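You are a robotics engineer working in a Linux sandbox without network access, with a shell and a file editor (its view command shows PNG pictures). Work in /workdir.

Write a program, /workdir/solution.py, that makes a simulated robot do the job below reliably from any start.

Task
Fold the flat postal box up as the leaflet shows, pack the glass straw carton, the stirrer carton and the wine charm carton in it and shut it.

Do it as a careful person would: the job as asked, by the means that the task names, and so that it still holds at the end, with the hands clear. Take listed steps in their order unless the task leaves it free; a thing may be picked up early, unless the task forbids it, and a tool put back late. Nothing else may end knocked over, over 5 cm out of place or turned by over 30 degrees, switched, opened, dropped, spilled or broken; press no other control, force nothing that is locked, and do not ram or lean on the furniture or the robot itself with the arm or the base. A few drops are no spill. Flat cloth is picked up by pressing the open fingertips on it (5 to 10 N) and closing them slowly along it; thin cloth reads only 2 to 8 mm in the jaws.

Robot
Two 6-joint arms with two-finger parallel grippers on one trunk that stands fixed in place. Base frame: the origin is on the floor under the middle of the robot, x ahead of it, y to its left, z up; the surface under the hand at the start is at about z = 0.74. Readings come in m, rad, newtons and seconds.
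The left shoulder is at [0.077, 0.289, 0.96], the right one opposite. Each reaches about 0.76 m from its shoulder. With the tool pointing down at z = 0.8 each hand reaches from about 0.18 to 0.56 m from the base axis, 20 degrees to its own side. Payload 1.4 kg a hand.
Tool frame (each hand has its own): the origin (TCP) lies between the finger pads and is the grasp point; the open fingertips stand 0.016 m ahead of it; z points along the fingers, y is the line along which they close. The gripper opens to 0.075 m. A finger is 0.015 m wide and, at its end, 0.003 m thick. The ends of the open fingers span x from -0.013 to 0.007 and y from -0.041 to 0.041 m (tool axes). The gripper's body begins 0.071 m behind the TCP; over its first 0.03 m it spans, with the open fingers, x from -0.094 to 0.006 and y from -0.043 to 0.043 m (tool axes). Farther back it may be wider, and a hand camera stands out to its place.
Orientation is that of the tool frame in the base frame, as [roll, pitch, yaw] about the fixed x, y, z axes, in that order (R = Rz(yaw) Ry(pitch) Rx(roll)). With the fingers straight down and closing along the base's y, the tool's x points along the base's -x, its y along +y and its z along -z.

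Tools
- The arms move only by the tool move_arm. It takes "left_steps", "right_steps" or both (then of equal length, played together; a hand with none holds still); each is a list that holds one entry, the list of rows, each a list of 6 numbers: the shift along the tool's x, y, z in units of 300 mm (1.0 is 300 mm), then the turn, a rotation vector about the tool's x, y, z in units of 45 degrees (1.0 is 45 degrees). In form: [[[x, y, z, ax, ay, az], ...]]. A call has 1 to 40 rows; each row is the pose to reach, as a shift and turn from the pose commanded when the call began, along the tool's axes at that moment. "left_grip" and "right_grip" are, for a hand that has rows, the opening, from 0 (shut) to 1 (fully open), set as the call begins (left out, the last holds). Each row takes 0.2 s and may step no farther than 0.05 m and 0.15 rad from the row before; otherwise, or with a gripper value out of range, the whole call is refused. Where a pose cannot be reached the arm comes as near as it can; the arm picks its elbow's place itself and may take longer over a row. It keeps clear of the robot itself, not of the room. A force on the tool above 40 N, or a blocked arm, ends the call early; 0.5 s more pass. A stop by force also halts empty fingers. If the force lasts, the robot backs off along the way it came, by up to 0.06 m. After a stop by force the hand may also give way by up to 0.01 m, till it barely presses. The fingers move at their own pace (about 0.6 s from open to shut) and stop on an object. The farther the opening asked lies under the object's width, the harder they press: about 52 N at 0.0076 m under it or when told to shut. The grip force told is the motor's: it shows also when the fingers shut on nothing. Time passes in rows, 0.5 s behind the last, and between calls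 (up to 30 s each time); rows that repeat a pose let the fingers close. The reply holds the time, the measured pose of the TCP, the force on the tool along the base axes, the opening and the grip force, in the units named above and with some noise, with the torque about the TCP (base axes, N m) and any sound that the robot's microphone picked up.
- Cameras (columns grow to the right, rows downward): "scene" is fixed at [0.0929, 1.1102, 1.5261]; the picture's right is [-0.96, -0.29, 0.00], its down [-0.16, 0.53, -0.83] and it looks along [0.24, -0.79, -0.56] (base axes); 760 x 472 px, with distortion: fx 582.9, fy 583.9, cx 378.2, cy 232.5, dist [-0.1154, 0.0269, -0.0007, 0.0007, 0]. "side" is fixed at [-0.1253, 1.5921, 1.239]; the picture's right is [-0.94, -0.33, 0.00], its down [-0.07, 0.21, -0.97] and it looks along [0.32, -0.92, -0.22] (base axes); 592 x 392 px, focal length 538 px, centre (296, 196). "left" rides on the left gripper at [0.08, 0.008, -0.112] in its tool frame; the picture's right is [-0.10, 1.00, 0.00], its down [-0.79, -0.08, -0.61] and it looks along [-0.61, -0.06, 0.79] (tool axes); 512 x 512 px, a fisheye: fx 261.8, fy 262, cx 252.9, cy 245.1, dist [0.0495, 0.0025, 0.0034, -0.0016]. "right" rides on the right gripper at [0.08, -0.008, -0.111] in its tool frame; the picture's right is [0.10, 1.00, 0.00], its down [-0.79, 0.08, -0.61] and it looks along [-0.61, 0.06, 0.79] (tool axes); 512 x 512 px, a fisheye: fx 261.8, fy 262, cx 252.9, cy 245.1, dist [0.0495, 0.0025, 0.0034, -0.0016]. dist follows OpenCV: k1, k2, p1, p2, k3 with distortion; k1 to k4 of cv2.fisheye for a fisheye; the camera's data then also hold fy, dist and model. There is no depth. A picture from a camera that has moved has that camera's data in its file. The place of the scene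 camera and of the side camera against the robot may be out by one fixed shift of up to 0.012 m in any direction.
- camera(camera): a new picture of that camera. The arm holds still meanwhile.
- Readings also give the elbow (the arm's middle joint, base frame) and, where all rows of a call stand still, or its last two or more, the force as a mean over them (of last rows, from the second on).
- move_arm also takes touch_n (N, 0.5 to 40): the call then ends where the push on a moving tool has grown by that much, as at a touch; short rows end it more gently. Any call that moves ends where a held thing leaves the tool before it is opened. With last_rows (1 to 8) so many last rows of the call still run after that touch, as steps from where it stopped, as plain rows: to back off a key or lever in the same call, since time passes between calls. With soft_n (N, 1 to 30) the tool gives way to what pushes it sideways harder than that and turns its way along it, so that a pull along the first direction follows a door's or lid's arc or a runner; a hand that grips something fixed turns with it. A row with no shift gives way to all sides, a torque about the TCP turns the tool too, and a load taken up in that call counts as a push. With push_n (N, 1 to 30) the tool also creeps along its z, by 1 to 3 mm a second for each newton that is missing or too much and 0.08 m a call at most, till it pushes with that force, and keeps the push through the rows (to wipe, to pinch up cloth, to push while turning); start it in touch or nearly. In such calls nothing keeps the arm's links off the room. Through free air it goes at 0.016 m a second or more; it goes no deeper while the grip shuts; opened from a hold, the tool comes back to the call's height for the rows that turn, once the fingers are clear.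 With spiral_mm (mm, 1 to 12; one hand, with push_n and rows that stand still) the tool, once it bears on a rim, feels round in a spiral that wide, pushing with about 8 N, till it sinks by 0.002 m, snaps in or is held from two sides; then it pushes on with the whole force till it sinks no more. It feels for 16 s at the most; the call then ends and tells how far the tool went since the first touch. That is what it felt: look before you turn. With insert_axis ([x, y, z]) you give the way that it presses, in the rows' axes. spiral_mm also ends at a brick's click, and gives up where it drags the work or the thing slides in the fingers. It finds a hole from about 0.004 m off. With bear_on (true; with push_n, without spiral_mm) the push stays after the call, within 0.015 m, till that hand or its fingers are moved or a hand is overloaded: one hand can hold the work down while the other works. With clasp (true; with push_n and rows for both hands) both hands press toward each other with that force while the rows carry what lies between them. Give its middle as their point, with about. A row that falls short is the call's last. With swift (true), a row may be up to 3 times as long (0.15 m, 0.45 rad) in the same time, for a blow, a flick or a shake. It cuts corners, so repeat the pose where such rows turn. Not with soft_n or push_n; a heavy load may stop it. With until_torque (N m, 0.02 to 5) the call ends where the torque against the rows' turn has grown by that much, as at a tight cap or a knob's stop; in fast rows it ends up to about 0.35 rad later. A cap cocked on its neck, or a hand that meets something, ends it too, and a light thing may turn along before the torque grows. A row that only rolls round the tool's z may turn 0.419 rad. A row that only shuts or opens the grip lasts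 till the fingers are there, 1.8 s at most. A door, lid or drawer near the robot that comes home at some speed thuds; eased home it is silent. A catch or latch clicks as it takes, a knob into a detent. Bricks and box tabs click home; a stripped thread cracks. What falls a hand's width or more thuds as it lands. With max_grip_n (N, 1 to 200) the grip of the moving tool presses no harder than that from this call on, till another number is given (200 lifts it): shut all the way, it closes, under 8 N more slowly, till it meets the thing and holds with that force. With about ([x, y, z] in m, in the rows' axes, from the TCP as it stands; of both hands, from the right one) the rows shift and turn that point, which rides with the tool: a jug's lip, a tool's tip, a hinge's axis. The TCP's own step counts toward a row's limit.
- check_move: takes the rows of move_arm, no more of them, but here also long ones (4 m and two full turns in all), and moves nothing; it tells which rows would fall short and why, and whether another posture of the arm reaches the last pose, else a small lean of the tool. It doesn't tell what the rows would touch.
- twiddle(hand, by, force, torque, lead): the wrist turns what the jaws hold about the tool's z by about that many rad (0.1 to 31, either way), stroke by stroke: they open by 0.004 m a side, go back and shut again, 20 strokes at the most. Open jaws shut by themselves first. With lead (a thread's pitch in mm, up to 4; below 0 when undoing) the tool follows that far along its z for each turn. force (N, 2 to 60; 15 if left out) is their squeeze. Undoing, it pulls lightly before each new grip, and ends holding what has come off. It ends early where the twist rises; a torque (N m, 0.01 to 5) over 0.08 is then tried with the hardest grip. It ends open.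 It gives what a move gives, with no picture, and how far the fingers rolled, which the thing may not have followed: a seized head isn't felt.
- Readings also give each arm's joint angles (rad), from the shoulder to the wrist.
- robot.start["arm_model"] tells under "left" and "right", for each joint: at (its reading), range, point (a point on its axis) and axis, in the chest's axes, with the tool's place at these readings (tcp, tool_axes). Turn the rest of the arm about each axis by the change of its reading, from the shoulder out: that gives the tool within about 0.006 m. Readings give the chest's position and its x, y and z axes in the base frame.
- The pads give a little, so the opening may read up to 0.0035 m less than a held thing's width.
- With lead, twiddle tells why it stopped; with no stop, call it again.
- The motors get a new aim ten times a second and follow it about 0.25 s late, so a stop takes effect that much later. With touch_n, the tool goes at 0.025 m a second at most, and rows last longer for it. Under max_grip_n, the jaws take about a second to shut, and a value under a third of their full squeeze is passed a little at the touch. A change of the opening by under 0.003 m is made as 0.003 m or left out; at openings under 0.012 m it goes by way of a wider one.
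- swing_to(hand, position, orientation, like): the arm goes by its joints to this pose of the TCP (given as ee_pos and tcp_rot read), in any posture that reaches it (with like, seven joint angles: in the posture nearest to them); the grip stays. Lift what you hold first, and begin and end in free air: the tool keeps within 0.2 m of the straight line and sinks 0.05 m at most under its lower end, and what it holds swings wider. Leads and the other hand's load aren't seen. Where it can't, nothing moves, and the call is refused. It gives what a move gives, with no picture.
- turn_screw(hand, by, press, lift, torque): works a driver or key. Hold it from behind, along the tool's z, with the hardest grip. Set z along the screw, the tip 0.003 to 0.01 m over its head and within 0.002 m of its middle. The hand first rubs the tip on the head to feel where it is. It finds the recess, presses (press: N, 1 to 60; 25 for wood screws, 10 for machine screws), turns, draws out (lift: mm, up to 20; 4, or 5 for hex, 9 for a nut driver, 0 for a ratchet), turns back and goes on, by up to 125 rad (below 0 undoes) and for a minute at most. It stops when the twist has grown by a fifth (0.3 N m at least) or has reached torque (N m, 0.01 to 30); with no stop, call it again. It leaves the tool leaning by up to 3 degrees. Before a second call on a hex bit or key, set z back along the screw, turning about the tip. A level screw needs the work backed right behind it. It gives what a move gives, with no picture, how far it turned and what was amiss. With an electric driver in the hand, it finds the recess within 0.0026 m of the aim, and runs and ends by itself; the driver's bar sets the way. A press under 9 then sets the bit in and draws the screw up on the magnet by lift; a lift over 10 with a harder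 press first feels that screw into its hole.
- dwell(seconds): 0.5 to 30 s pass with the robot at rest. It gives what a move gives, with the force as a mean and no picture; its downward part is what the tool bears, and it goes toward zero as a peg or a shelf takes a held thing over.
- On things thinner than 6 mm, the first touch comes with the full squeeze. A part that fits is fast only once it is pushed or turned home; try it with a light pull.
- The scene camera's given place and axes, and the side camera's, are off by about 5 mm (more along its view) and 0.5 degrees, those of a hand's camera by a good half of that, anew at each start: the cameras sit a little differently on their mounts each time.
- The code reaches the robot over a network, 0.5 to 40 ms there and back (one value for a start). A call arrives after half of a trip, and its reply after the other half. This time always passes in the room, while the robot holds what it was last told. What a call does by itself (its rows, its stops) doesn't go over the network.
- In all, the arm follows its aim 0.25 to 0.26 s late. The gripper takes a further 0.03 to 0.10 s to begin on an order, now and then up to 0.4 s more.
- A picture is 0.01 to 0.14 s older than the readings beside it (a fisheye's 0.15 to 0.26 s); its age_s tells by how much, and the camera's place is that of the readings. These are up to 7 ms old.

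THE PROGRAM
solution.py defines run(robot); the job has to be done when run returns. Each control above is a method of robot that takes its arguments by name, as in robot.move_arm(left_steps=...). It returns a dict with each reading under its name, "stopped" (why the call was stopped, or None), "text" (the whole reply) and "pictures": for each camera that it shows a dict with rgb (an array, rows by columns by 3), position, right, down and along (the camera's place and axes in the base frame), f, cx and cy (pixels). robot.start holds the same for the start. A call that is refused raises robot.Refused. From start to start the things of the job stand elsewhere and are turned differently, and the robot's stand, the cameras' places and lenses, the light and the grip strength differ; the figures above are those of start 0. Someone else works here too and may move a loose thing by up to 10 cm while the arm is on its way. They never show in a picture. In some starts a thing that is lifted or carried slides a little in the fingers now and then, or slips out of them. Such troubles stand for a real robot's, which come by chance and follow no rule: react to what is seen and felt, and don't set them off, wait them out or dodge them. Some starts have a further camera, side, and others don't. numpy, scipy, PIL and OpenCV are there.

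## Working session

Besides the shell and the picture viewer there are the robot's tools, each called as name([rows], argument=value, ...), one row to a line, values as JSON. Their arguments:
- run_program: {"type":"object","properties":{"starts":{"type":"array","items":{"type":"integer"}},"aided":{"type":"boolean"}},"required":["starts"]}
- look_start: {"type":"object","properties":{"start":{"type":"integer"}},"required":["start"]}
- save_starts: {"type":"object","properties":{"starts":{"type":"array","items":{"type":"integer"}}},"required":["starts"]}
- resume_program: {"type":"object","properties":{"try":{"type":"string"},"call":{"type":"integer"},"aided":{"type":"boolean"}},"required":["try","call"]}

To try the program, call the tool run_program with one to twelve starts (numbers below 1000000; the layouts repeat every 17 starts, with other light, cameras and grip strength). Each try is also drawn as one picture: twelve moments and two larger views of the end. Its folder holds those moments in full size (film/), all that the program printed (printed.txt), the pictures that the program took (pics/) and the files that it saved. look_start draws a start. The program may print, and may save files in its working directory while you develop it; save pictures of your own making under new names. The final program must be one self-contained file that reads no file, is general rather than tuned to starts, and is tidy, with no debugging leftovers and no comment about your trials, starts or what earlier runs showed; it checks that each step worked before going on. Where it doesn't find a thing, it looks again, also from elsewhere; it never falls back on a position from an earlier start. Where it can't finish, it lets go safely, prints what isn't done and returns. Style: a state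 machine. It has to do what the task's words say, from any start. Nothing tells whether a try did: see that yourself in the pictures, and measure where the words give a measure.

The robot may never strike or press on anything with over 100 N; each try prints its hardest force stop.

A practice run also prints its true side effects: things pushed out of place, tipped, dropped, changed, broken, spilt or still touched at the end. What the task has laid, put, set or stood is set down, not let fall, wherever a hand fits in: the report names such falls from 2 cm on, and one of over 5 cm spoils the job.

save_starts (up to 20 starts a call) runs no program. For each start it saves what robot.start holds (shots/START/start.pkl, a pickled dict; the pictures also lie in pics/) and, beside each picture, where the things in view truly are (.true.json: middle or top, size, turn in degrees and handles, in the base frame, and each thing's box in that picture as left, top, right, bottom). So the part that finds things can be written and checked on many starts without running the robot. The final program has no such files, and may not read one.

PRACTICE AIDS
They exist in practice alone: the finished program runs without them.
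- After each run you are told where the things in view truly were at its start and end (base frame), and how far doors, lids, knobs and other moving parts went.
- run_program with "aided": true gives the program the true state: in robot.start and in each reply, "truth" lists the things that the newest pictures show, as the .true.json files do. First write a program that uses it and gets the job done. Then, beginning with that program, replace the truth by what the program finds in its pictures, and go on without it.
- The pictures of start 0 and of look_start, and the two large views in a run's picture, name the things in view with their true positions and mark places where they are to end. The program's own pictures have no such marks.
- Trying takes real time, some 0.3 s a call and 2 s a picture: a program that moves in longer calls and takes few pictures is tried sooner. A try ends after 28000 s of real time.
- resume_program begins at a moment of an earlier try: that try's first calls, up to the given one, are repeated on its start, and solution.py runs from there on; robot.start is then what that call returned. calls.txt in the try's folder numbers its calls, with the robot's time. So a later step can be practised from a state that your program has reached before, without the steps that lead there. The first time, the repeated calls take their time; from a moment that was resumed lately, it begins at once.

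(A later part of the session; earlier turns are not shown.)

```bash
cd /workdir/src; ls; wc -l *.py; cat h_job.py
```

```text
a_geometry.py
aid.py
aid_old.py
b_arm.py
c_box.py
cv.py
d1_camera.py
d2_edges.py
d3_tracker.py
d4_scene.py
d_room.py
e2_eyes.py
e_motion.py
f_planner.py
forces.py
g_steps.py
h_job.py
ld.py
lg.py
mk.sh
mont.py
odd.py
off.py
p.py
rec.py
rp.py
stub.py
sub.py
t0.py
t1.py
t10.py
t11.py
t12.py
t13.py
t14.py
t15.py
t16.py
t17.py
t18.py
t19.py
t2.py
t20.py
t21.py
t22.py
t23.py
t24.py
t25.py
t26.py
t27.py
t28.py
t29.py
t3.py
t30.py
t4.py
t40.py
t41.py
t42.py
t43.py
t5.py
t6.py
t7.py
t8.py
t9.py
tab.py
tr.py
truth.py
v1.py
v10.py
v11.py
v12.py
v13.py
v14.py
v15.py
v16.py
v17.py
v18.py
v2.py
v20.py
v21.py
v22.py
v23.py
v24.py
v25.py
v26.py
v27.py
v28.py
v29.py
v3.py
v30.py
v31.py
v31.sh
v32.py
v33.py
v34.py
v35.py
v36.py
v37.py
v38.py
v39.py
v4.py
v40.py
v41.py
v42.py
v43.py
v44.py
v45.py
v46.py
v47.py
v48.py
v49.py
v5.py
v50.py
v51.py
v52.py
v53.py
v6.py
v7.py
v8.py
v9.py
variants.py
voff.py
x.py
   132 a_geometry.py
   117 aid.py
    78 aid_old.py
   248 b_arm.py
   101 c_box.py
    11 cv.py
   161 d1_camera.py
   156 d2_edges.py
   288 d3_tracker.py
   174 d4_scene.py
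    59 d_room.py
   201 e2_eyes.py
   232 e_motion.py
   231 f_planner.py
     6 forces.py
   445 g_steps.py
   544 h_job.py
    30 ld.py
    14 lg.py
     8 mont.py
    10 odd.py
    13 off.py
    39 p.py
    10 rec.py
    30 rp.py
    21 stub.py
     2 sub.py
    16 t0.py
    20 t1.py
    15 t10.py
    12 t11.py
    17 t12.py
     8 t13.py
    19 t14.py
    12 t15.py
    17 t16.py
    22 t17.py
     6 t18.py
    10 t19.py
    11 t2.py
    32 t20.py
    12 t21.py
     5 t22.py
     9 t23.py
    11 t24.py
    21 t25.py
    11 t26.py
    17 t27.py
     7 t28.py
     7 t29.py
     9 t3.py
    15 t30.py
    16 t4.py
    11 t40.py
    15 t41.py
    15 t42.py
     9 t43.py
     9 t5.py
    22 t6.py
    11 t7.py
     8 t8.py
    14 t9.py
     6 tab.py
    20 tr.py
    19 truth.py
     3 v1.py
     5 v10.py
    37 v11.py
     6 v12.py
     8 v13.py
    11 v14.py
    12 v15.py
     8 v16.py
    12 v17.py
    19 v18.py
     7 v2.py
     9 v20.py
    13 v21.py
    12 v22.py
    11 v23.py
    23 v24.py
    14 v25.py
    22 v26.py
    15 v27.py
    13 v28.py
    23 v29.py
    12 v3.py
    23 v30.py
    38 v31.py
    12 v32.py
    13 v33.py
     9 v34.py
    18 v35.py
    23 v36.py
     4 v37.py
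    23 v38.py
     9 v39.py
    22 v4.py
    17 v40.py
    16 v41.py
    20 v42.py
    15 v43.py
    14 v44.py
    17 v45.py
    31 v46.py
    15 v47.py
    31 v48.py
    26 v49.py
    34 v5.py
    15 v50.py
    13 v51.py
    30 v52.py
    15 v53.py
    22 v6.py
     8 v7.py
    12 v8.py
     7 v9.py
     5 variants.py
    40 voff.py
     8 x.py
  4777 total
# ======================================================================== the job

UNDONE = {'survey': 'the blank was not found', 'fold_sides': 'the sides are not folded up',
          'fold_ears': 'the ears are not folded in', 'fold_front': 'the front wall is not rolled over the ears',
          'latch_front': 'its tabs are not home', 'fold_wings': "the lid's wings are not folded",
          'fold_back': 'the back wall is not raised', 'fold_flap': "the lid's flap is not folded",
          'pack': 'the cartons are not all packed', 'shut': 'the lid is not shut', 'check_lid': 'the lid is not shut',
          'reopen': 'the lid is not shut', 'finish': 'the hands are not clear'}
ROLLED = {**dict.fromkeys(EARS[:2], 90), 'front': 90, 'top': 87, 'inner': 93}
LATCHED = {**dict.fromkeys(SIDES, 90), **ROLLED}
SPRUNG, AJAR, SHUT = (dict(zip(('back', 'lid', 'flap'), row)) for row in ((44, 46, 80), (86, 78, 94), (88, 93, 87)))
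LIFTED = 17.5       # from this angle on, a fingertip gets under the edge of a side or a wing


class Job:
    """The state machine. Each state checks what is seen, does one step if need be, and names the next state."""

    def __init__(self, robot):
        self.scene = Scene(robot.start)
        self.hands = Hands(robot, self.scene)
        self.eyes = Eyes(self.hands, self.scene)
        self.tracker, self.tries, self.troubles = self.scene.tracker, Counter(), Counter()
        self.stage, self.last_step, self.handled, self.lid_went_down = self.survey, None, (), False

    @property
    def angles(self):
        return self.scene.angles

    # ---- the states

    def survey(self):
        self.eyes.survey()
        return self.fold_sides

    def fold_sides(self):
        waiting = [name for name in SIDES if self.angles[name] < 84]
        if not waiting:
            return self.fold_ears
        name = max(waiting, key=self.ease) if len(waiting) > 1 else waiting[0]
        step = self.lift_edge if self.too_low(name) else self.sweep
        step(name)
        return self.fold_sides

    def fold_ears(self):
        for name in EARS:
            if self.angles[name] < 88:
                self.bend(name, partial(ear_bending, name))
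                return self.fold_ears
        return self.fold_front

    def fold_front(self):
        if self.angles['front'] > 80 and self.angles['top'] + self.angles['inner'] > 165:
            return self.latch_front
        if self.angles['front'] < 9:
            self.bend('front', front_tipping)
        else:
            self.roll_front()
        return self.fold_front

    def latch_front(self):
        if self.last_step != 'seating the front wall':
            self.seat_front()
        elif self.hands.heard.count('click') >= 2:
            self.tracker.fix(LATCHED)
            return self.fold_wings
        elif self.tries['clamping the front wall'] >= 3:
            print('The front wall stands, but its two tabs were not both heard to click home.')
            return self.fold_wings
        else:
            self.clamp_front()
        return self.fold_front

    def fold_wings(self):
        for name in WINGS:
            if self.angles[name] < 90:
                step = self.lift_edge if self.too_low(name) else self.sweep
                step(name)
                return self.fold_wings
        return self.fold_back

    def fold_back(self):
        if self.angles['back'] > 25:
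            return self.fold_flap
        self.raise_back()
        return self.fold_back

    def fold_flap(self):
        if self.angles['flap'] > 75:
            return self.pack
        self.bend('flap', flap_bending)
        return self.fold_flap

    def pack(self):
        for carton in self.scene.cartons:
            if carton.berth is None:
                self.pack_carton(carton)
                return self.pack
        return self.shut

    def shut(self):
        self.shut_lid()
        return self.check_lid

    def check_lid(self):
        """The lid is shut if it was felt to go all the way down and is seen to stay there."""
        self.tracker.assume(SPRUNG)
        if self.eyes.sees_into_box():
            self.review(SPRUNG)
            return self.reopen
        self.tracker.assume(AJAR)
        self.review(SHUT if self.lid_went_down else {})
        return self.finish if self.lid_went_down and self.angles['back'] + self.angles['lid'] > 173 else self.shut

    def reopen(self):
        """Straighten the lid, and lay those cartons anew that are long enough to be in the flap's way."""
        if self.angles['lid'] > 35:
            self.raise_back()
            return self.reopen
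        for carton in self.scene.others(None):
            if carton.size[0] > 0.1:
                carton.berth = None
        return self.fold_flap

    def finish(self):
        for hand in SIDE:
            self.hands.park(hand)

    def recover(self):
        """Let go, get clear and see anew what the last step has done."""
        self.get_clear()
        if self.stage not in (self.survey, self.check_lid):
            angles = {**self.angles, 'top': self.angles['top'] + self.angles['inner']}
            self.tracker.expect({name: angles[name] for name in self.handled})
            if self.tracker.lost:
                self.eyes.find_box()
            self.eyes.inspect()
        self.handled = ()
        return self.stage

    def give_up(self):
        undone = list(UNDONE)[list(UNDONE).index(self.stage.__name__):]
        with suppress(Exception):
            self.get_clear()
            self.finish()
            undone.remove('finish')
        if undone:
            print('Not done:', '; '.join(dict.fromkeys(UNDONE[name] for name in undone)) + '.')

    def run(self):
        """Go from state to state. Whatever goes wrong, the hands are first taken off the work."""
        state = self.survey
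        while state:
            if state.__name__ in UNDONE:
                self.stage = state
            try:
                state = state()
            except Exception as trouble:
                print(f'In state {state.__name__}: {trouble}.')
                self.troubles[self.stage.__name__] += 1
                hopeless = isinstance(trouble, Hopeless) or self.troubles[self.stage.__name__] > 10
                state = self.give_up if hopeless else self.recover

    # ---- what all steps share

    def count(self, what, most):
        self.tries[what] += 1
        if self.tries[what] > most:
            raise Hopeless(f'{what} did not work')

    def too_low(self, name):
        """Whether a panel's edge has to be lifted further before a finger gets under it."""
        if self.last_step == f'folding {name}':
            return self.angles[name] < LIFTED + 9
        return self.angles[name] < LIFTED - 0.8 * max(self.tries[f'lifting {name}'] - 3, 0)

    def begin(self, what, most, make_step, handled):
        """Plan a step and take up its stances; returns the plan, the working hand and its path."""
        self.count(what, most)
        plan = self.prepare(make_step)
        hand, path = self.engage(plan)
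        self.last_step, self.handled = what, handled
        return plan, hand, path

    def get_clear(self):
        """Set down what is carried, let go of the card and draw the hands back from it."""
        scene, hands = self.scene, self.hands
        for hand, arm in scene.arms.items():
            if scene.carried and arm.grip == 0 and abs(arm.opening - scene.carried.carton.size[1]) < 0.006:
                self.put_back(hand)
            to_card = panel_gaps(gripper_balls(arm.tool, arm.opening), scene.panels).min()
            if to_card < 0.03 or arm.point[2] < TABLE + 0.05:
                way = off_body(way_of(arm.tool))
                hands.move({hand: [way.shifted(UP * 0.002)]})
                if arm.opening > arm.grip + 0.001 or arm.opening > 0.03:
                    hands.grip(hand, min(arm.opening + 0.022, WIDE))
                away = [off_body(way.withdrawn(0.03)), off_body(way.withdrawn(0.04)).shifted(UP * 0.05)]
                hands.move({hand: away}, step=0.015)
        if scene.carried:
            scene.carried.carton.pose, scene.carried = None, None

    def prepare(self, make_step):
        """Plan a step; slide the box to a better place first if it cannot be done well where the box lies."""
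        for slides_left in (3, 2, 1, 0):
            step = make_step(self.angles)
            plan = step.plan(self.scene.box, self.scene.room)
            worth = plan.score - 4 * effort(step.home, place_of(self.scene.box)) if plan else -np.inf
            if worth > 0.7 or not slides_left or not self.relocate(step, worth + 0.4):
                break
        if not plan:
            raise Trouble('the arms do not reach the box')
        return plan

    def relocate(self, step, least):
        """Bring the box toward a place where the step is worth at least so much; returns whether there is a way to."""
        grips = self.handles()
        if not grips and self.stage != self.fold_sides:
            return False
        places = better_place(step, Ground(self.scene, turning=bool(grips)), least)
        choices = grips or Choices(floor_holds([((0.05, 0), 0)], 10, {}, self.angles), self.angles)
        slide = None if places is None else best_slide(choices, places, self.scene)
        if slide:
            self.count('sliding the box', 30)
            move = self.slide if grips else self.drag
            move(*slide)
        return bool(slide)

    def hover(self, stance):
        """Go to the first stop of a stance and look from there; returns its path for what was seen."""
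        first = next(iter(stance.path(self.scene).values()))[0]
        self.hands.travel(stance.hand, first.way, first.opening)
        self.eyes.confirm(stance.hand)
        return stance.path(self.scene)

    def engage(self, plan):
        """Set the holding hand on the box, if there is one, and bring the working one over its work."""
        if plan.holder:
            self.hands.park(plan.worker.hand)
            self.hands.press(plan.holder.hand, self.hover(plan.holder)['hold'][0].way)
        else:
            self.hands.park(OTHER[plan.worker.hand])
        return plan.worker.hand, self.hover(plan.worker)

    def release(self, plan, expected):
        """Take the holding hand off, and see to what angles the panels have sprung back."""
        if plan.holder:
            self.hands.lift(plan.holder.hand)
        self.review(expected)

    def review(self, expected):
        self.handled = ()
        self.tracker.expect(expected)
        self.eyes.inspect()

    def take(self, hand, path, force=200):
        self.hands.move({hand: ways_of(path['near'])}, step=0.012)
        self.hands.grip(hand, 0, force)
        if not 0.0008 < self.hands[hand].opening < 0.005:
            raise Trouble('the jaws missed the card')

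    def let_go(self, hand, path):
        self.hands.move({hand: ways_of(path['ease'])}, step=0.012)
        self.hands.grip(hand, path['ease'][0].opening)
        self.hands.move({hand: ways_of(path['leave'])}, step=0.015)

    # ---- the steps

    def handles(self):
        """The grips by which the box can be slid from where it lies, or None."""
        names = [name for name in SIDES if self.angles[name] > LIFTED - 3]
        grips = names and handle_grips(names, self.angles)
        return grips if grips and grips.best(self.scene.box, self.scene.room) > -np.inf else None

    def ease(self, name):
        """How well a side can be lifted and folded where the blank lies, and how far it has come."""
        steps = edge_lifting(name, self.angles), sweeping(name, {**self.angles, name: max(self.angles[name], 20)})
        plans = [step.plan(self.scene.box, self.scene.room) for step in steps]
        progress = min(self.angles[name], 20) / 20 - self.tries[f'folding {name}']
        return sum(plan.score if plan else -1 for plan in plans) + progress

    def drag(self, stance, places):
        """Take the blank along by the friction of the fingertips on its floor."""
        hand, path = self.engage(Plan(0, stance, None))
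        way, start = path['hold'][0].way, place_of(self.scene.box)
        shifts = (places - start) * [1, 1, 0]
        self.hands.press(hand, way)
        try:
            self.hands.move({hand: [way.adjusted(shift, 4 * unit(shifts[-1])) for shift in shifts[1:]]}, step=0.008)
        finally:
            self.tracker.put(start + (self.hands[hand].point - way.point) * [1, 1, 0])
        self.hands.lift(hand)
        self.review({})

    def slide(self, stance, places):
        """Take the box along by a side."""
        hand, path = self.engage(Plan(0, stance, None))
        self.take(hand, path)
        name, grip = stance.option.detail, path['work'][-1].way.shifted().within(inverse(self.scene.box))
        ways, self.handled = [grip.within(box) for box in on_table(places)], [name]
        try:
            self.hands.move({hand: [way.shifted(UP * 0.003) for way in ways] + ways[-1:]}, step=0.015, turn=0.08)
        finally:
            self.tracker.put(place_of(self.hands[hand].tool @ inverse(grip.tool)))
        self.let_go(hand, stance.path(self.scene))
        self.review({name: path['leave'][0].angles[name]})

    def lift_edge(self, name):
        plan, hand, _ = self.begin(f'lifting {name}', 14, partial(edge_lifting, name), [name])
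        hands, lift, rest = self.hands, plan.worker.option.detail, max(self.angles[name], 0)

        def way(*arguments, **more):
            return lift.way(inside, *arguments, **more).within(self.scene.box)

        inside = lift.inside(0.069, rest)
        above = [way(-2.4, WIDE).shifted(UP * height) for height in (0.012, 0.005, 0.001)]
        hands.move({hand: above + [way(-2.4, WIDE, 2, -1), way(-2.4, WIDE, 14, -2)]})
        hands.grip(hand, 0, 5)
        if hands[hand].opening > 0.05:
            inside = lift.inside(hands[hand].opening, rest)
            for count, (angle, roll, opening, up) in enumerate(lift.rows(inside, rest)):
                pull = np.interp(angle, [25, 50], [6, 1.8])
                hands.move({hand: [way(roll, opening, 24 * plan.worker.share, up, pull)]}, {hand: 0},
                           max_grip_n=11 + 0.4 * (count % 2))
                if hands[hand].opening < opening - 0.012:
                    hands.grip(hand, 0.9 * WIDE)
                    break
            else:
                hands.wait(3)
        else:
            angle, roll = rest, -2.4
            hands.move({hand: [way(roll, WIDE)]})
        hands.move({hand: [way(roll, WIDE, 3)]}, {hand: WIDE}, max_grip_n=200)
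        hands.move({hand: [way(roll, WIDE), way(roll / 2, WIDE).shifted(UP * 0.06)]})
        self.release(plan, {name: max(rest_after(angle), rest)})

    def sweep(self, name):
        plan, hand, path = self.begin(f'folding {name}', 5, partial(sweeping, name), with_children(name))
        hands, expected = self.hands, {part: self.angles[part] for part in with_children(name)}
        hands.move({hand: ways_of(path['near'], path['work'][:1])}, step=0.008)
        if not hands.push_round(hand, path['work'], name):
            hands.lift(hand)
        else:
            if path['bear']:
                self.bear_down(hand, name, ways_of(path['bear']))
            else:
                hands.wait(6)
            free_at = 90 if name in SIDES else 80
            back = [stop.way.shifted() for stop in path['work'][-2::-1] if stop.angles[name] > free_at]
            hands.move({hand: back + [back[-1].shifted(UP * 0.06)]})
            expected = {**dict.fromkeys(expected, -37), name: 91 if name in SIDES else 96}
        self.release(plan, expected)

    def bear_down(self, hand, name, ways):
        """Keep a side folded over for a while, with the force that keeps the fingertip on the last way."""
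        crease, outward, _, _ = hinge(name, {})

        def angle(point):
            lever = apply(inverse(self.scene.box), point) - crease
            return azimuth([lever @ outward, lever[2]]) % 360

        share, end = 0.9, self.hands.time + 11
        self.hands.move({hand: ways[:1]}, step=0.008)
        while self.hands.time < end:
            self.hands.move({hand: [ways[-1].pushing(ways[-1].force * share)]})
            share = np.clip(share + 0.04 * (angle(ways[-1].point) + 3 - angle(self.hands[hand].point)), 0.3, 1.25)

    def bend(self, name, make_step):
        plan, hand, path = self.begin(f'bending {name}', 6, make_step, [name])
        self.take(hand, path)
        self.hands.move({hand: ways_of(path['work'])}, step=0.012, turn=0.08)
        self.hands.wait(8)
        self.let_go(hand, path)
        self.release(plan, {name: path['leave'][0].angles[name]})

    def roll_front(self):
        plan, hand, path = self.begin('rolling the front wall', 4, rolling, ['front', 'top'])
        hands = self.hands
        hands.heard = ''
        for stop in path['near'] + path['work']:
            hands.move({hand: [stop.way]}, {hand: stop.opening}, step=0.008)
        hands.follow(hand, path['roll'], lambda stop: (0 if stop.way.torque.any() else 0.025, 0.008, 0.025), 0.005)
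        last, box = path['roll'][-1].way.within(inverse(self.scene.box)), self.scene.box

        def astride(opening):
            at = TIP - Y * np.sign(last.axes[0, 1]) * opening / 2
            return Way([-0.0781, last.point[1], 0.007], last.axes, -UP * 3, at).within(box)

        hands.move({hand: [astride(0.04)]}, step=0.005)
        hands.lift(plan.holder.hand, 0.02)
        hands.park(plan.holder.hand)
        for opening in (0.03, 0.02, 0.012):
            hands.move({hand: [astride(opening)]}, {hand: opening}, step=0.005)
        self.tracker.put(place_of(box) + box[:3, 0] * 0.005)
        self.squeeze_front(hand)

    def clamp_front(self):
        _, hand, path = self.begin('clamping the front wall', 5, clamping, ['front', 'top'])
        self.hands.move({hand: ways_of(path['near'], path['work'])}, step=0.012)
        self.squeeze_front(hand)

    def squeeze_front(self, hand):
        """Squeeze the inner wall's tabs over their slots, then stroke the wall down in a light grip till they click."""
        hands, arm = self.hands, self.hands[hand]
        self.tracker.assume(ROLLED, 1)
        for _ in range(4):
            hands.grip(hand, 0, 32)
            all_layers = 0.006 < arm.opening < 0.013
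            hands.grip(hand, 0.0135)
            way = Way([*arm.point[:2], TABLE + 0.013], arm.way.axes, at=arm.way.at)
            hands.move({hand: [way]})
            hands.grip(hand, 0, 12)
            hands.move({hand: [way.pushing(-UP * 18)]})
            hands.move({hand: [way.shifted(arm.point - way.point)]})
            if hands.heard.count('click') >= 2 or not all_layers:
                break
        hands.grip(hand, 0.05)
        hands.lift(hand, 0.085)
        self.see_front(all_layers)

    def seat_front(self):
        _, hand, path = self.begin('seating the front wall', 8, seating, ['front'])
        self.hands.press(hand, path['hold'][0].way)
        self.hands.wait(2)
        self.hands.lift(hand)
        self.see_front(True)

    def see_front(self, rolled):
        """See how the front wall stands; `rolled` tells that the inner wall should be hanging behind it."""
        if rolled:
            self.tracker.assume(ROLLED, 1)
            self.review({'front': 90})
        if not rolled or self.angles['front'] < 80:
            self.review({'front': 50, 'top': 90, 'ear_lf': 95, 'ear_rf': 95})

    def raise_back(self):
        plan, hand, path = self.begin('raising the back wall', 5, back_raising, ['back', 'lid'])
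        self.take(hand, path, 12)
        self.hands.push_round(hand, path['work'], 'back', step=0.015, keep=0.8, most=4)
        self.hands.wait(6)
        self.let_go(hand, path)
        self.release(plan, {'back': max(self.angles['back'], 33), 'lid': path['leave'][0].angles['lid']})

    def carton_grips(self, carton):
        """The hand that takes a carton best, and its grips with their merits."""
        choices, best = picking(carton, self.scene), (-np.inf, None, [])
        for hand in SIDE if choices else ():
            fits = choices.fits(hand, self.scene.box, self.scene.room, 30)
            scores = rating(fits.merits, fits.rooms) - 1.5
            if scores.max(initial=-np.inf) > best[0]:
                grips = [choices.options[number].detail for number in fits.numbers]
                best = scores.max(), hand, list(zip(grips, scores))
        return best[1:]

    def pack_carton(self, carton):
        """Take a carton to its slot. One that has fallen into the box stays there if it cannot be taken."""
        scene, hands, what = self.scene, self.hands, f'packing the {carton.name}'
        self.count(what, 8)
        if carton.pose is None:
            self.eyes.find_carton(carton)
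        hand, grips = self.carton_grips(carton)
        if scene.in_box(carton) and (not grips or self.tries[what] > 4):
            carton.berth = inverse(scene.box) @ carton.pose
            return
        if not grips:
            carton.pose = None
            raise Trouble(f'no hand reaches the {carton.name}')
        plan = self.prepare(partial(placing, hand, carton, grips, scene.bed(carton)))
        grip, opening = plan.worker.option.detail
        self.pick(hand, carton, grip, opening)
        hands.travel(hand, plan.worker.path(scene)['hover'][0].way)
        self.eyes.confirm(hand)
        goal = plan.worker.path(scene)['work'][-1].way.tool @ inverse(grip.tool)
        self.set_down(hand, goal, scene.box[:3, :3] @ PAST_EARS)
        carton.berth = inverse(scene.box) @ carton.pose
        self.eyes.check_packed()

    def pick(self, hand, carton, grip, opening):
        hands = self.hands
        hands.park(OTHER[hand])
        hands.travel(hand, grip.within(carton.pose).shifted(UP * 0.08), opening)
        self.eyes.confirm_carton(hand, carton, self.tries[f'packing the {carton.name}'] < 4)
        way = grip.within(carton.pose)
        hands.move({hand: [way.shifted(UP * 0.03), way.shifted(UP * 0.012)]})
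        hands.move({hand: [way]}, step=0.004)
        if hands[hand].point[2] > way.point[2] + 0.009:
            carton.pose = None
            raise Trouble(f'the fingers have not come down beside the {carton.name}')
        hands.grip(hand, 0, 20)
        if abs(hands[hand].opening - carton.size[1]) > 0.005:
            carton.pose = None
            raise Trouble(f'the jaws missed the {carton.name}')
        self.scene.pick_up(carton, grip)
        hands.move({hand: [way.shifted(UP * 0.01), way.shifted(UP * 0.08)]}, step=0.015)

    def set_down(self, hand, goal, aside=NOTHING):
        """Lower the carried carton to that pose till it rests, and let it go."""
        scene, hands, carton = self.scene, self.hands, self.scene.carried.carton
        for phase in ('near', 'work'):
            scene.see_grip(*self.eyes.views(hand))
            stops = lowering_stops(scene.carried.grip.within(goal), aside, 0, {})
            stops = [stop for stop in stops if stop.phase == phase]
            hands.follow(hand, stops, lambda stop: (0.011, 0.011, 0.004))
            if hands[hand].point[2] > stops[-1].way.point[2] + 0.012:
                raise Trouble(f'the {carton.name} has caught on something')
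        way = hands[hand].way
        hands.move({hand: [way.pushing(-UP * 3)]})
        carton.pose, scene.carried = goal, None
        hands.grip(hand, carton.size[1] + 0.005)
        hands.move({hand: [way.shifted(UP * 0.03), way.shifted(UP * 0.08)]}, step=0.012)

    def put_back(self, hand):
        carton, grip, _ = self.scene.carried
        self.hands.move({hand: [way_of(self.hands[hand].tool).shifted(UP * 0.04)]})
        self.hands.travel(hand, grip.within(carton.pose).shifted(UP * 0.08))
        self.set_down(hand, carton.pose)
        self.scene.note_cartons()

    def shut_lid(self):
        """Push the lid down. If something stops it, prod the flap inward, so that the lid springs open again."""
        def lead(*shifts):
            hands.move({guide: [on_rim.shifted(self.scene.box[:3, :3] @ [x, 0, z]) for x, z in shifts]}, step=0.01)

        hands = self.hands
        for hand in SIDE:
            hands.grip(hand, max(hands[hand].grip, 0.022))
        plan, hand, path = self.begin('shutting the lid', 4, shutting, SHUT)
        self.stage, self.lid_went_down = self.check_lid, False
        guide, on_rim, last = plan.holder.hand, hands[plan.holder.hand].way, path['alone'][-1].way
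        hands.move({hand: ways_of(path['near'], path['work'][:1])}, step=0.008)
        hands.follow(hand, path['work'][1:], lambda stop: (0.012, 0.01, 0.012), 0.01)
        hands.follow(hand, path['tuck'], lambda stop: (0.012, 0.01, 0.025))
        lead((0, 0), (0, 0.004), (-0.02, 0.01), (-0.06, 0.04))
        hands.follow(hand, path['alone'], lambda stop: (0.012, 0.01, 0.025))
        hands.move({hand: [last.pushing(-UP * 9)]})
        hands.wait(5)
        self.lid_went_down = hands[hand].point[2] < last.point[2] - 0.002
        hands.lift(hand, 0.1)
        if not self.lid_went_down:
            self.tracker.assume(SPRUNG)
            hands.park(hand)
            lead((-0.02, 0.012), (0.02, 0.012), (0.035, 0.08), (-0.02, 0.09))


def run(robot):
    Job(robot).run()
```

```bash
cd /workdir/src; cat e_motion.py
```

```text
# ======================================================================== motion

PARK = {hand: Way([0.37, 0.08 + 0.31 * side, 1.03], about(Y, -20) @ DOWN) for hand, side in SIDE.items()}
EASY_JOINTS = LIMITS[0] + [0.12, 0.12, 0.8, 0.12, 0.12, 0.12], LIMITS[1] - 0.12


def rows_between(start, end):
    """Commanded poses from start to end, each within what one row may do."""
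    change = change_to(start, end)
    count = int(max(norm(change[:3]) / 0.048, norm(change[3:]) / 0.145)) + 1
    return [start @ nudge(change * (k + 1) / count) for k in range(count)]


def steps_of(start, poses):
    return [[(change_to(start, end) / np.repeat([0.3, np.pi / 4], 3)).tolist() for end in poses]]


def off_body(way):
    """The way, shifted ahead as far as is needed for the gripper to rise from it past the robot's body."""
    balls = gripper_balls(way.tool, WIDE)
    lacks = BODY_FRONT + 0.025 + GRIPPER[:, 3] - balls[:, 0]
    return way.shifted(X * lacks[balls[:, 2] < 0.95].max(initial=0))


class Hands:
    """Moves the two arms: round what stands on the table, and against the card with a given force."""

    def __init__(self, robot, scene):
        self.robot, self.scene, self.arms = robot, scene, scene.arms
        self.time, self.heard = robot.start['time'], ''
        self.random = np.random.default_rng(0)

    def __getitem__(self, hand):
        return self.arms[hand]

    def call(self, control, **arguments):
        try:
            reply = getattr(self.robot, control)(**arguments)
        except self.robot.Refused as refusal:
            raise Trouble(f'{control} was refused: {refusal}') from refusal
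        self.time = reply['time']
        self.heard += str(reply.get('heard', ''))
        for arm in self.arms.values():
            arm.read(reply)
        return reply

    def wait(self, seconds):
        self.call('dwell', seconds=seconds)

    def picture(self, camera):
        return self.robot.camera(camera=camera)['pictures'][camera]

    def move(self, paths, grips=None, step=0.025, turn=0.1, sense=None, **options):
        """Take each hand through its list of ways; `grips` are openings that are set as the move begins."""
        commands = {}
        for hand, ways in paths.items():
            arm, poses = self[hand], [self[hand].command]
            for goal in ways:
                for way in arm.way.steps_to(goal, step, turn):
                    poses += rows_between(poses[-1], arm.aim(way, sense))
            commands[hand] = poses[1:]
        self.play(commands, grips or {}, options)

    def play(self, commands, grips, options):
        """Send commanded poses to the robot, and go on with them where a call ends early for no grave reason."""
        while commands:
            count = max(map(len, commands.values()))
            commands = {hand: poses + poses[-1:] * (count - len(poses)) for hand, poses in commands.items()}
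            arguments, done = dict(options), min(count, 40)
            for hand, poses in commands.items():
                arguments[hand + '_steps'] = steps_of(self[hand].command, poses[:done])
                if hand in grips:
                    self[hand].grip = grips[hand]
                    arguments[hand + '_grip'] = grips[hand] / WIDE
            reply, grips = self.call('move_arm', **arguments), {}
            slip = re.search(r'row (\d+).*left the tool', reply['stopped'] or '')
            if slip and not self.scene.carried:
                done = min(int(slip[1]), done) - 1
                commands = {hand: commands.get(hand, [arm.command] * count) for hand, arm in self.arms.items()}
                for arm in self.arms.values():
                    arm.command, arm.adrift = arm.reading, True
            else:
                done, lack = self.rows_played(reply, done)
                for hand, poses in commands.items():
                    before, last = ([self[hand].command] + poses)[done - 1:done + 1]
                    back = change_to(last, before)
                    self[hand].command = last @ nudge(back * min(lack / (norm(back[:3]) + 1e-6), 1))
                    commands[hand] = list(self[hand].command @ inverse(last) @ poses)
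            commands = {hand: rows_between(self[hand].command, poses[done]) + poses[done + 1:]
                        for hand, poses in commands.items() if done < count}

    def rows_played(self, reply, sent):
        """With which row a call ended, and how far short of it; raises Trouble if that is far or if it was stopped."""
        shorts = np.array(re.findall(r'row (\d+):[^;]*; short by ([\d.]+) m and ([\d.]+) rad', reply['text']), float)
        if reply['stopped'] or (shorts.reshape(-1, 3)[:, 1:] > [0.02, 0.12]).any():
            for arm in self.arms.values():
                arm.forget_aim()
            raise Trouble(reply['stopped'] or 'an arm fell short of its way')
        for arm in self.arms.values():
            arm.adrift |= len(shorts) > 0
        return (int(shorts[0, 0]), shorts[0, 1]) if len(shorts) else (sent, 0)

    def grip(self, hand, opening, force=200):
        self.play({hand: [self[hand].command] * 3}, {hand: opening}, {'max_grip_n': force})

    def settle(self, hand):
        """Give the arm its aim outright, since shifts from an unknown command would keep its error."""
        arm = self[hand]
        command = arm.aim(arm.way)
        like = np.insert(arm.joints, 2, 0).tolist()
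        orientation = Rotation.from_matrix(command[:3, :3]).as_euler('xyz').tolist()
        reply = self.call('swing_to', hand=hand, position=command[:3, 3].tolist(), orientation=orientation, like=like)
        arm.command, arm.adrift = command, False
        self.rows_played(reply, 0)

    def route(self, hand, goal, opening):
        """Ways to the goal that keep clear of the box, the other arm and everything else."""
        scene, start = self.scene, self[hand].way
        other, panels = self[OTHER[hand]].balls, scene.box @ panel_poses(scene.angles)

        def clearance(joints):
            balls, radii = arm_balls(hand, joints, opening), RADII
            between_arms = apart(balls, other) - 0.015
            if scene.carried:
                load = apply(links_at(hand, joints).tool, scene.carried.balls)
                balls, radii = np.hstack([balls, load]), np.r_[RADII, [0.015] * load.shape[1]]
            gaps = np.min([panel_gaps(balls, panels).min(1), scene.room.gaps(balls), balls[..., 2] - TABLE], 0)
            return np.minimum((gaps - radii).min(1), between_arms), balls[:, 0]

        def raised(way, shift):
            return np.clip(solve_arm(hand, way.shifted(shift).tool)[0], *EASY_JOINTS)

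        def detours():
            yield []
            park = raised(PARK[hand], NOTHING)
            for height in (0.05, 0.11, 0.18):
                first, last = raised(start, UP * height), raised(goal, UP * height)
                yield from ([first], [last], [first, last], [first, park, last])
            for k in range(150):
                shifts = self.random.normal([0, 0.04 * SIDE[hand], 0.1], 0.06, (2, 3))
                yield [raised(start, shifts[0])] + [park] * (k % 2) + [raised(goal, shifts[1])]

        ends = solve_arm(hand, np.array([start.tool, goal.tool]))[0]
        (end_gaps, end_tips), best, least_lack = clearance(ends), None, 0.012
        for detour in detours():
            corners, path = [ends[0], *detour, ends[1]], []
            for a, b in zip(corners, corners[1:]):
                count = int(np.abs((b - a) * [1.5, 1.5, 1.3, 1, 1, 0.6]).max() / 0.07) + 1
                path += list(np.linspace(a, b, count + 1)[1:])
            gaps, tips = clearance(np.array(path))
            lack = (np.minimum(0.022, (end_gaps + 0.2 * cdist(tips, end_tips)).min(1)) - 0.003 - gaps).max()
            if lack < least_lack:
                best, least_lack = np.array(path), lack
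            if lack <= 0:
                break
        if best is None:
            raise Trouble(f'there is no free way for the {hand} arm')
        return [Way(apply(tool, goal.at), tool[:3, :3], at=goal.at) for tool in links_at(hand, best).tool]

    def travel(self, hand, goal, opening=None):
        arm = self[hand]
        if opening is not None and opening < arm.grip:
            self.grip(hand, opening)
        grips = {} if opening in (None, arm.grip) else {hand: opening}
        ways = self.route(hand, goal, max(arm.opening, opening or 0))
        self.move({hand: ways}, grips, step=0.04, turn=0.14)
        if arm.adrift:
            self.settle(hand)

    def park(self, hand):
        if norm(self[hand].way.tool - PARK[hand].tool).max() > 0.002:
            self.travel(hand, PARK[hand])

    def press(self, hand, way):
        """Come down on a way from above, gently, and then push with its force."""
        above = [way.shifted(UP * height) for height in (0.012, 0.005, 0.001)]
        self.move({hand: above + [way.pushing(-UP * 3), way]})

    def lift(self, hand, height=0.06):
        way = self[hand].way.shifted()
        self.move({hand: [way, way, way.shifted(UP * height)]})

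    def follow(self, hand, stops, leeway, step=0.008):
        """Go through the stops, and make up for the arm's give by up to `leeway` along each of the box's axes."""
        arm, axes, ahead = self[hand], self.scene.box[:3, :3], np.zeros(3)
        for stop in stops:
            most = np.array(leeway(stop))
            for attempt in range(5):
                ahead = np.clip(ahead, -most, most)
                grips = {} if stop.opening == arm.grip else {hand: stop.opening}
                self.move({hand: [stop.way.adjusted(axes @ ahead)]}, grips, step=step)
                error = (arm.point - stop.way.point) @ axes
                ahead -= 0.7 * error
                if norm(error[most > 0.01]) < 0.004 + 0.001 * attempt:
                    break

    def push_round(self, hand, stops, name, step=0.006, keep=0.6, most=8):
        """Turn a panel through the stops, in steps from where the hand has got to, with the force that it takes.

        Returns whether the hand came to the end without slipping off.
        """
        arm, ways = self[hand], [stop.way for stop in stops]
        normals = [self.scene.box[:3, :3] @ hinge(name, stop.angles).normal for stop in stops]
        marks = np.cumsum([0] + [norm(b.point - apply(a.tool, b.at)) for a, b in zip(ways, ways[1:])])
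        end = marks[-1]

        def place(distance):
            position = np.interp(distance, marks, np.arange(len(ways)))
            i = min(int(position), len(ways) - 2)
            share = position - i
            return ways[i].toward(ways[i + 1], share), unit(normals[i] * (1 - share) + normals[i + 1] * share)

        aim, extra, offset = 0, 0, NOTHING
        for count in range(int(end / step * 1.6) + 12):
            way, normal = place(aim)
            before, after = place(min(aim, end - 0.002) - 0.004)[0], place(aim + 0.002)[0]
            tangent = unit(after.point - apply(before.tool, after.at))
            sense = (solve_arm(hand, after.tool)[0] - solve_arm(hand, before.tool)[0]) / 0.002 if count else None
            self.move({hand: [way.adjusted(offset, normal * extra)]}, step=step * 1.5, sense=sense)
            lag = (way.point - arm.point) @ tangent
            aside = arm.point - way.point + lag * tangent
            if norm(aside) > 0.016 or lag < -0.025:
                return False
            if aim == end and lag < 0.003:
                return True
            if count:
                stiffness = 1 / ((jacobian(hand, arm.joints)[:, :3] @ normal) ** 2 / STIFFNESS).sum()
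                extra = np.clip(extra + 0.6 * max(200, stiffness) * lag, -3, most)
            offset, aim = aside * keep, min(max(aim - lag, 0) + step, end)
        return False
```

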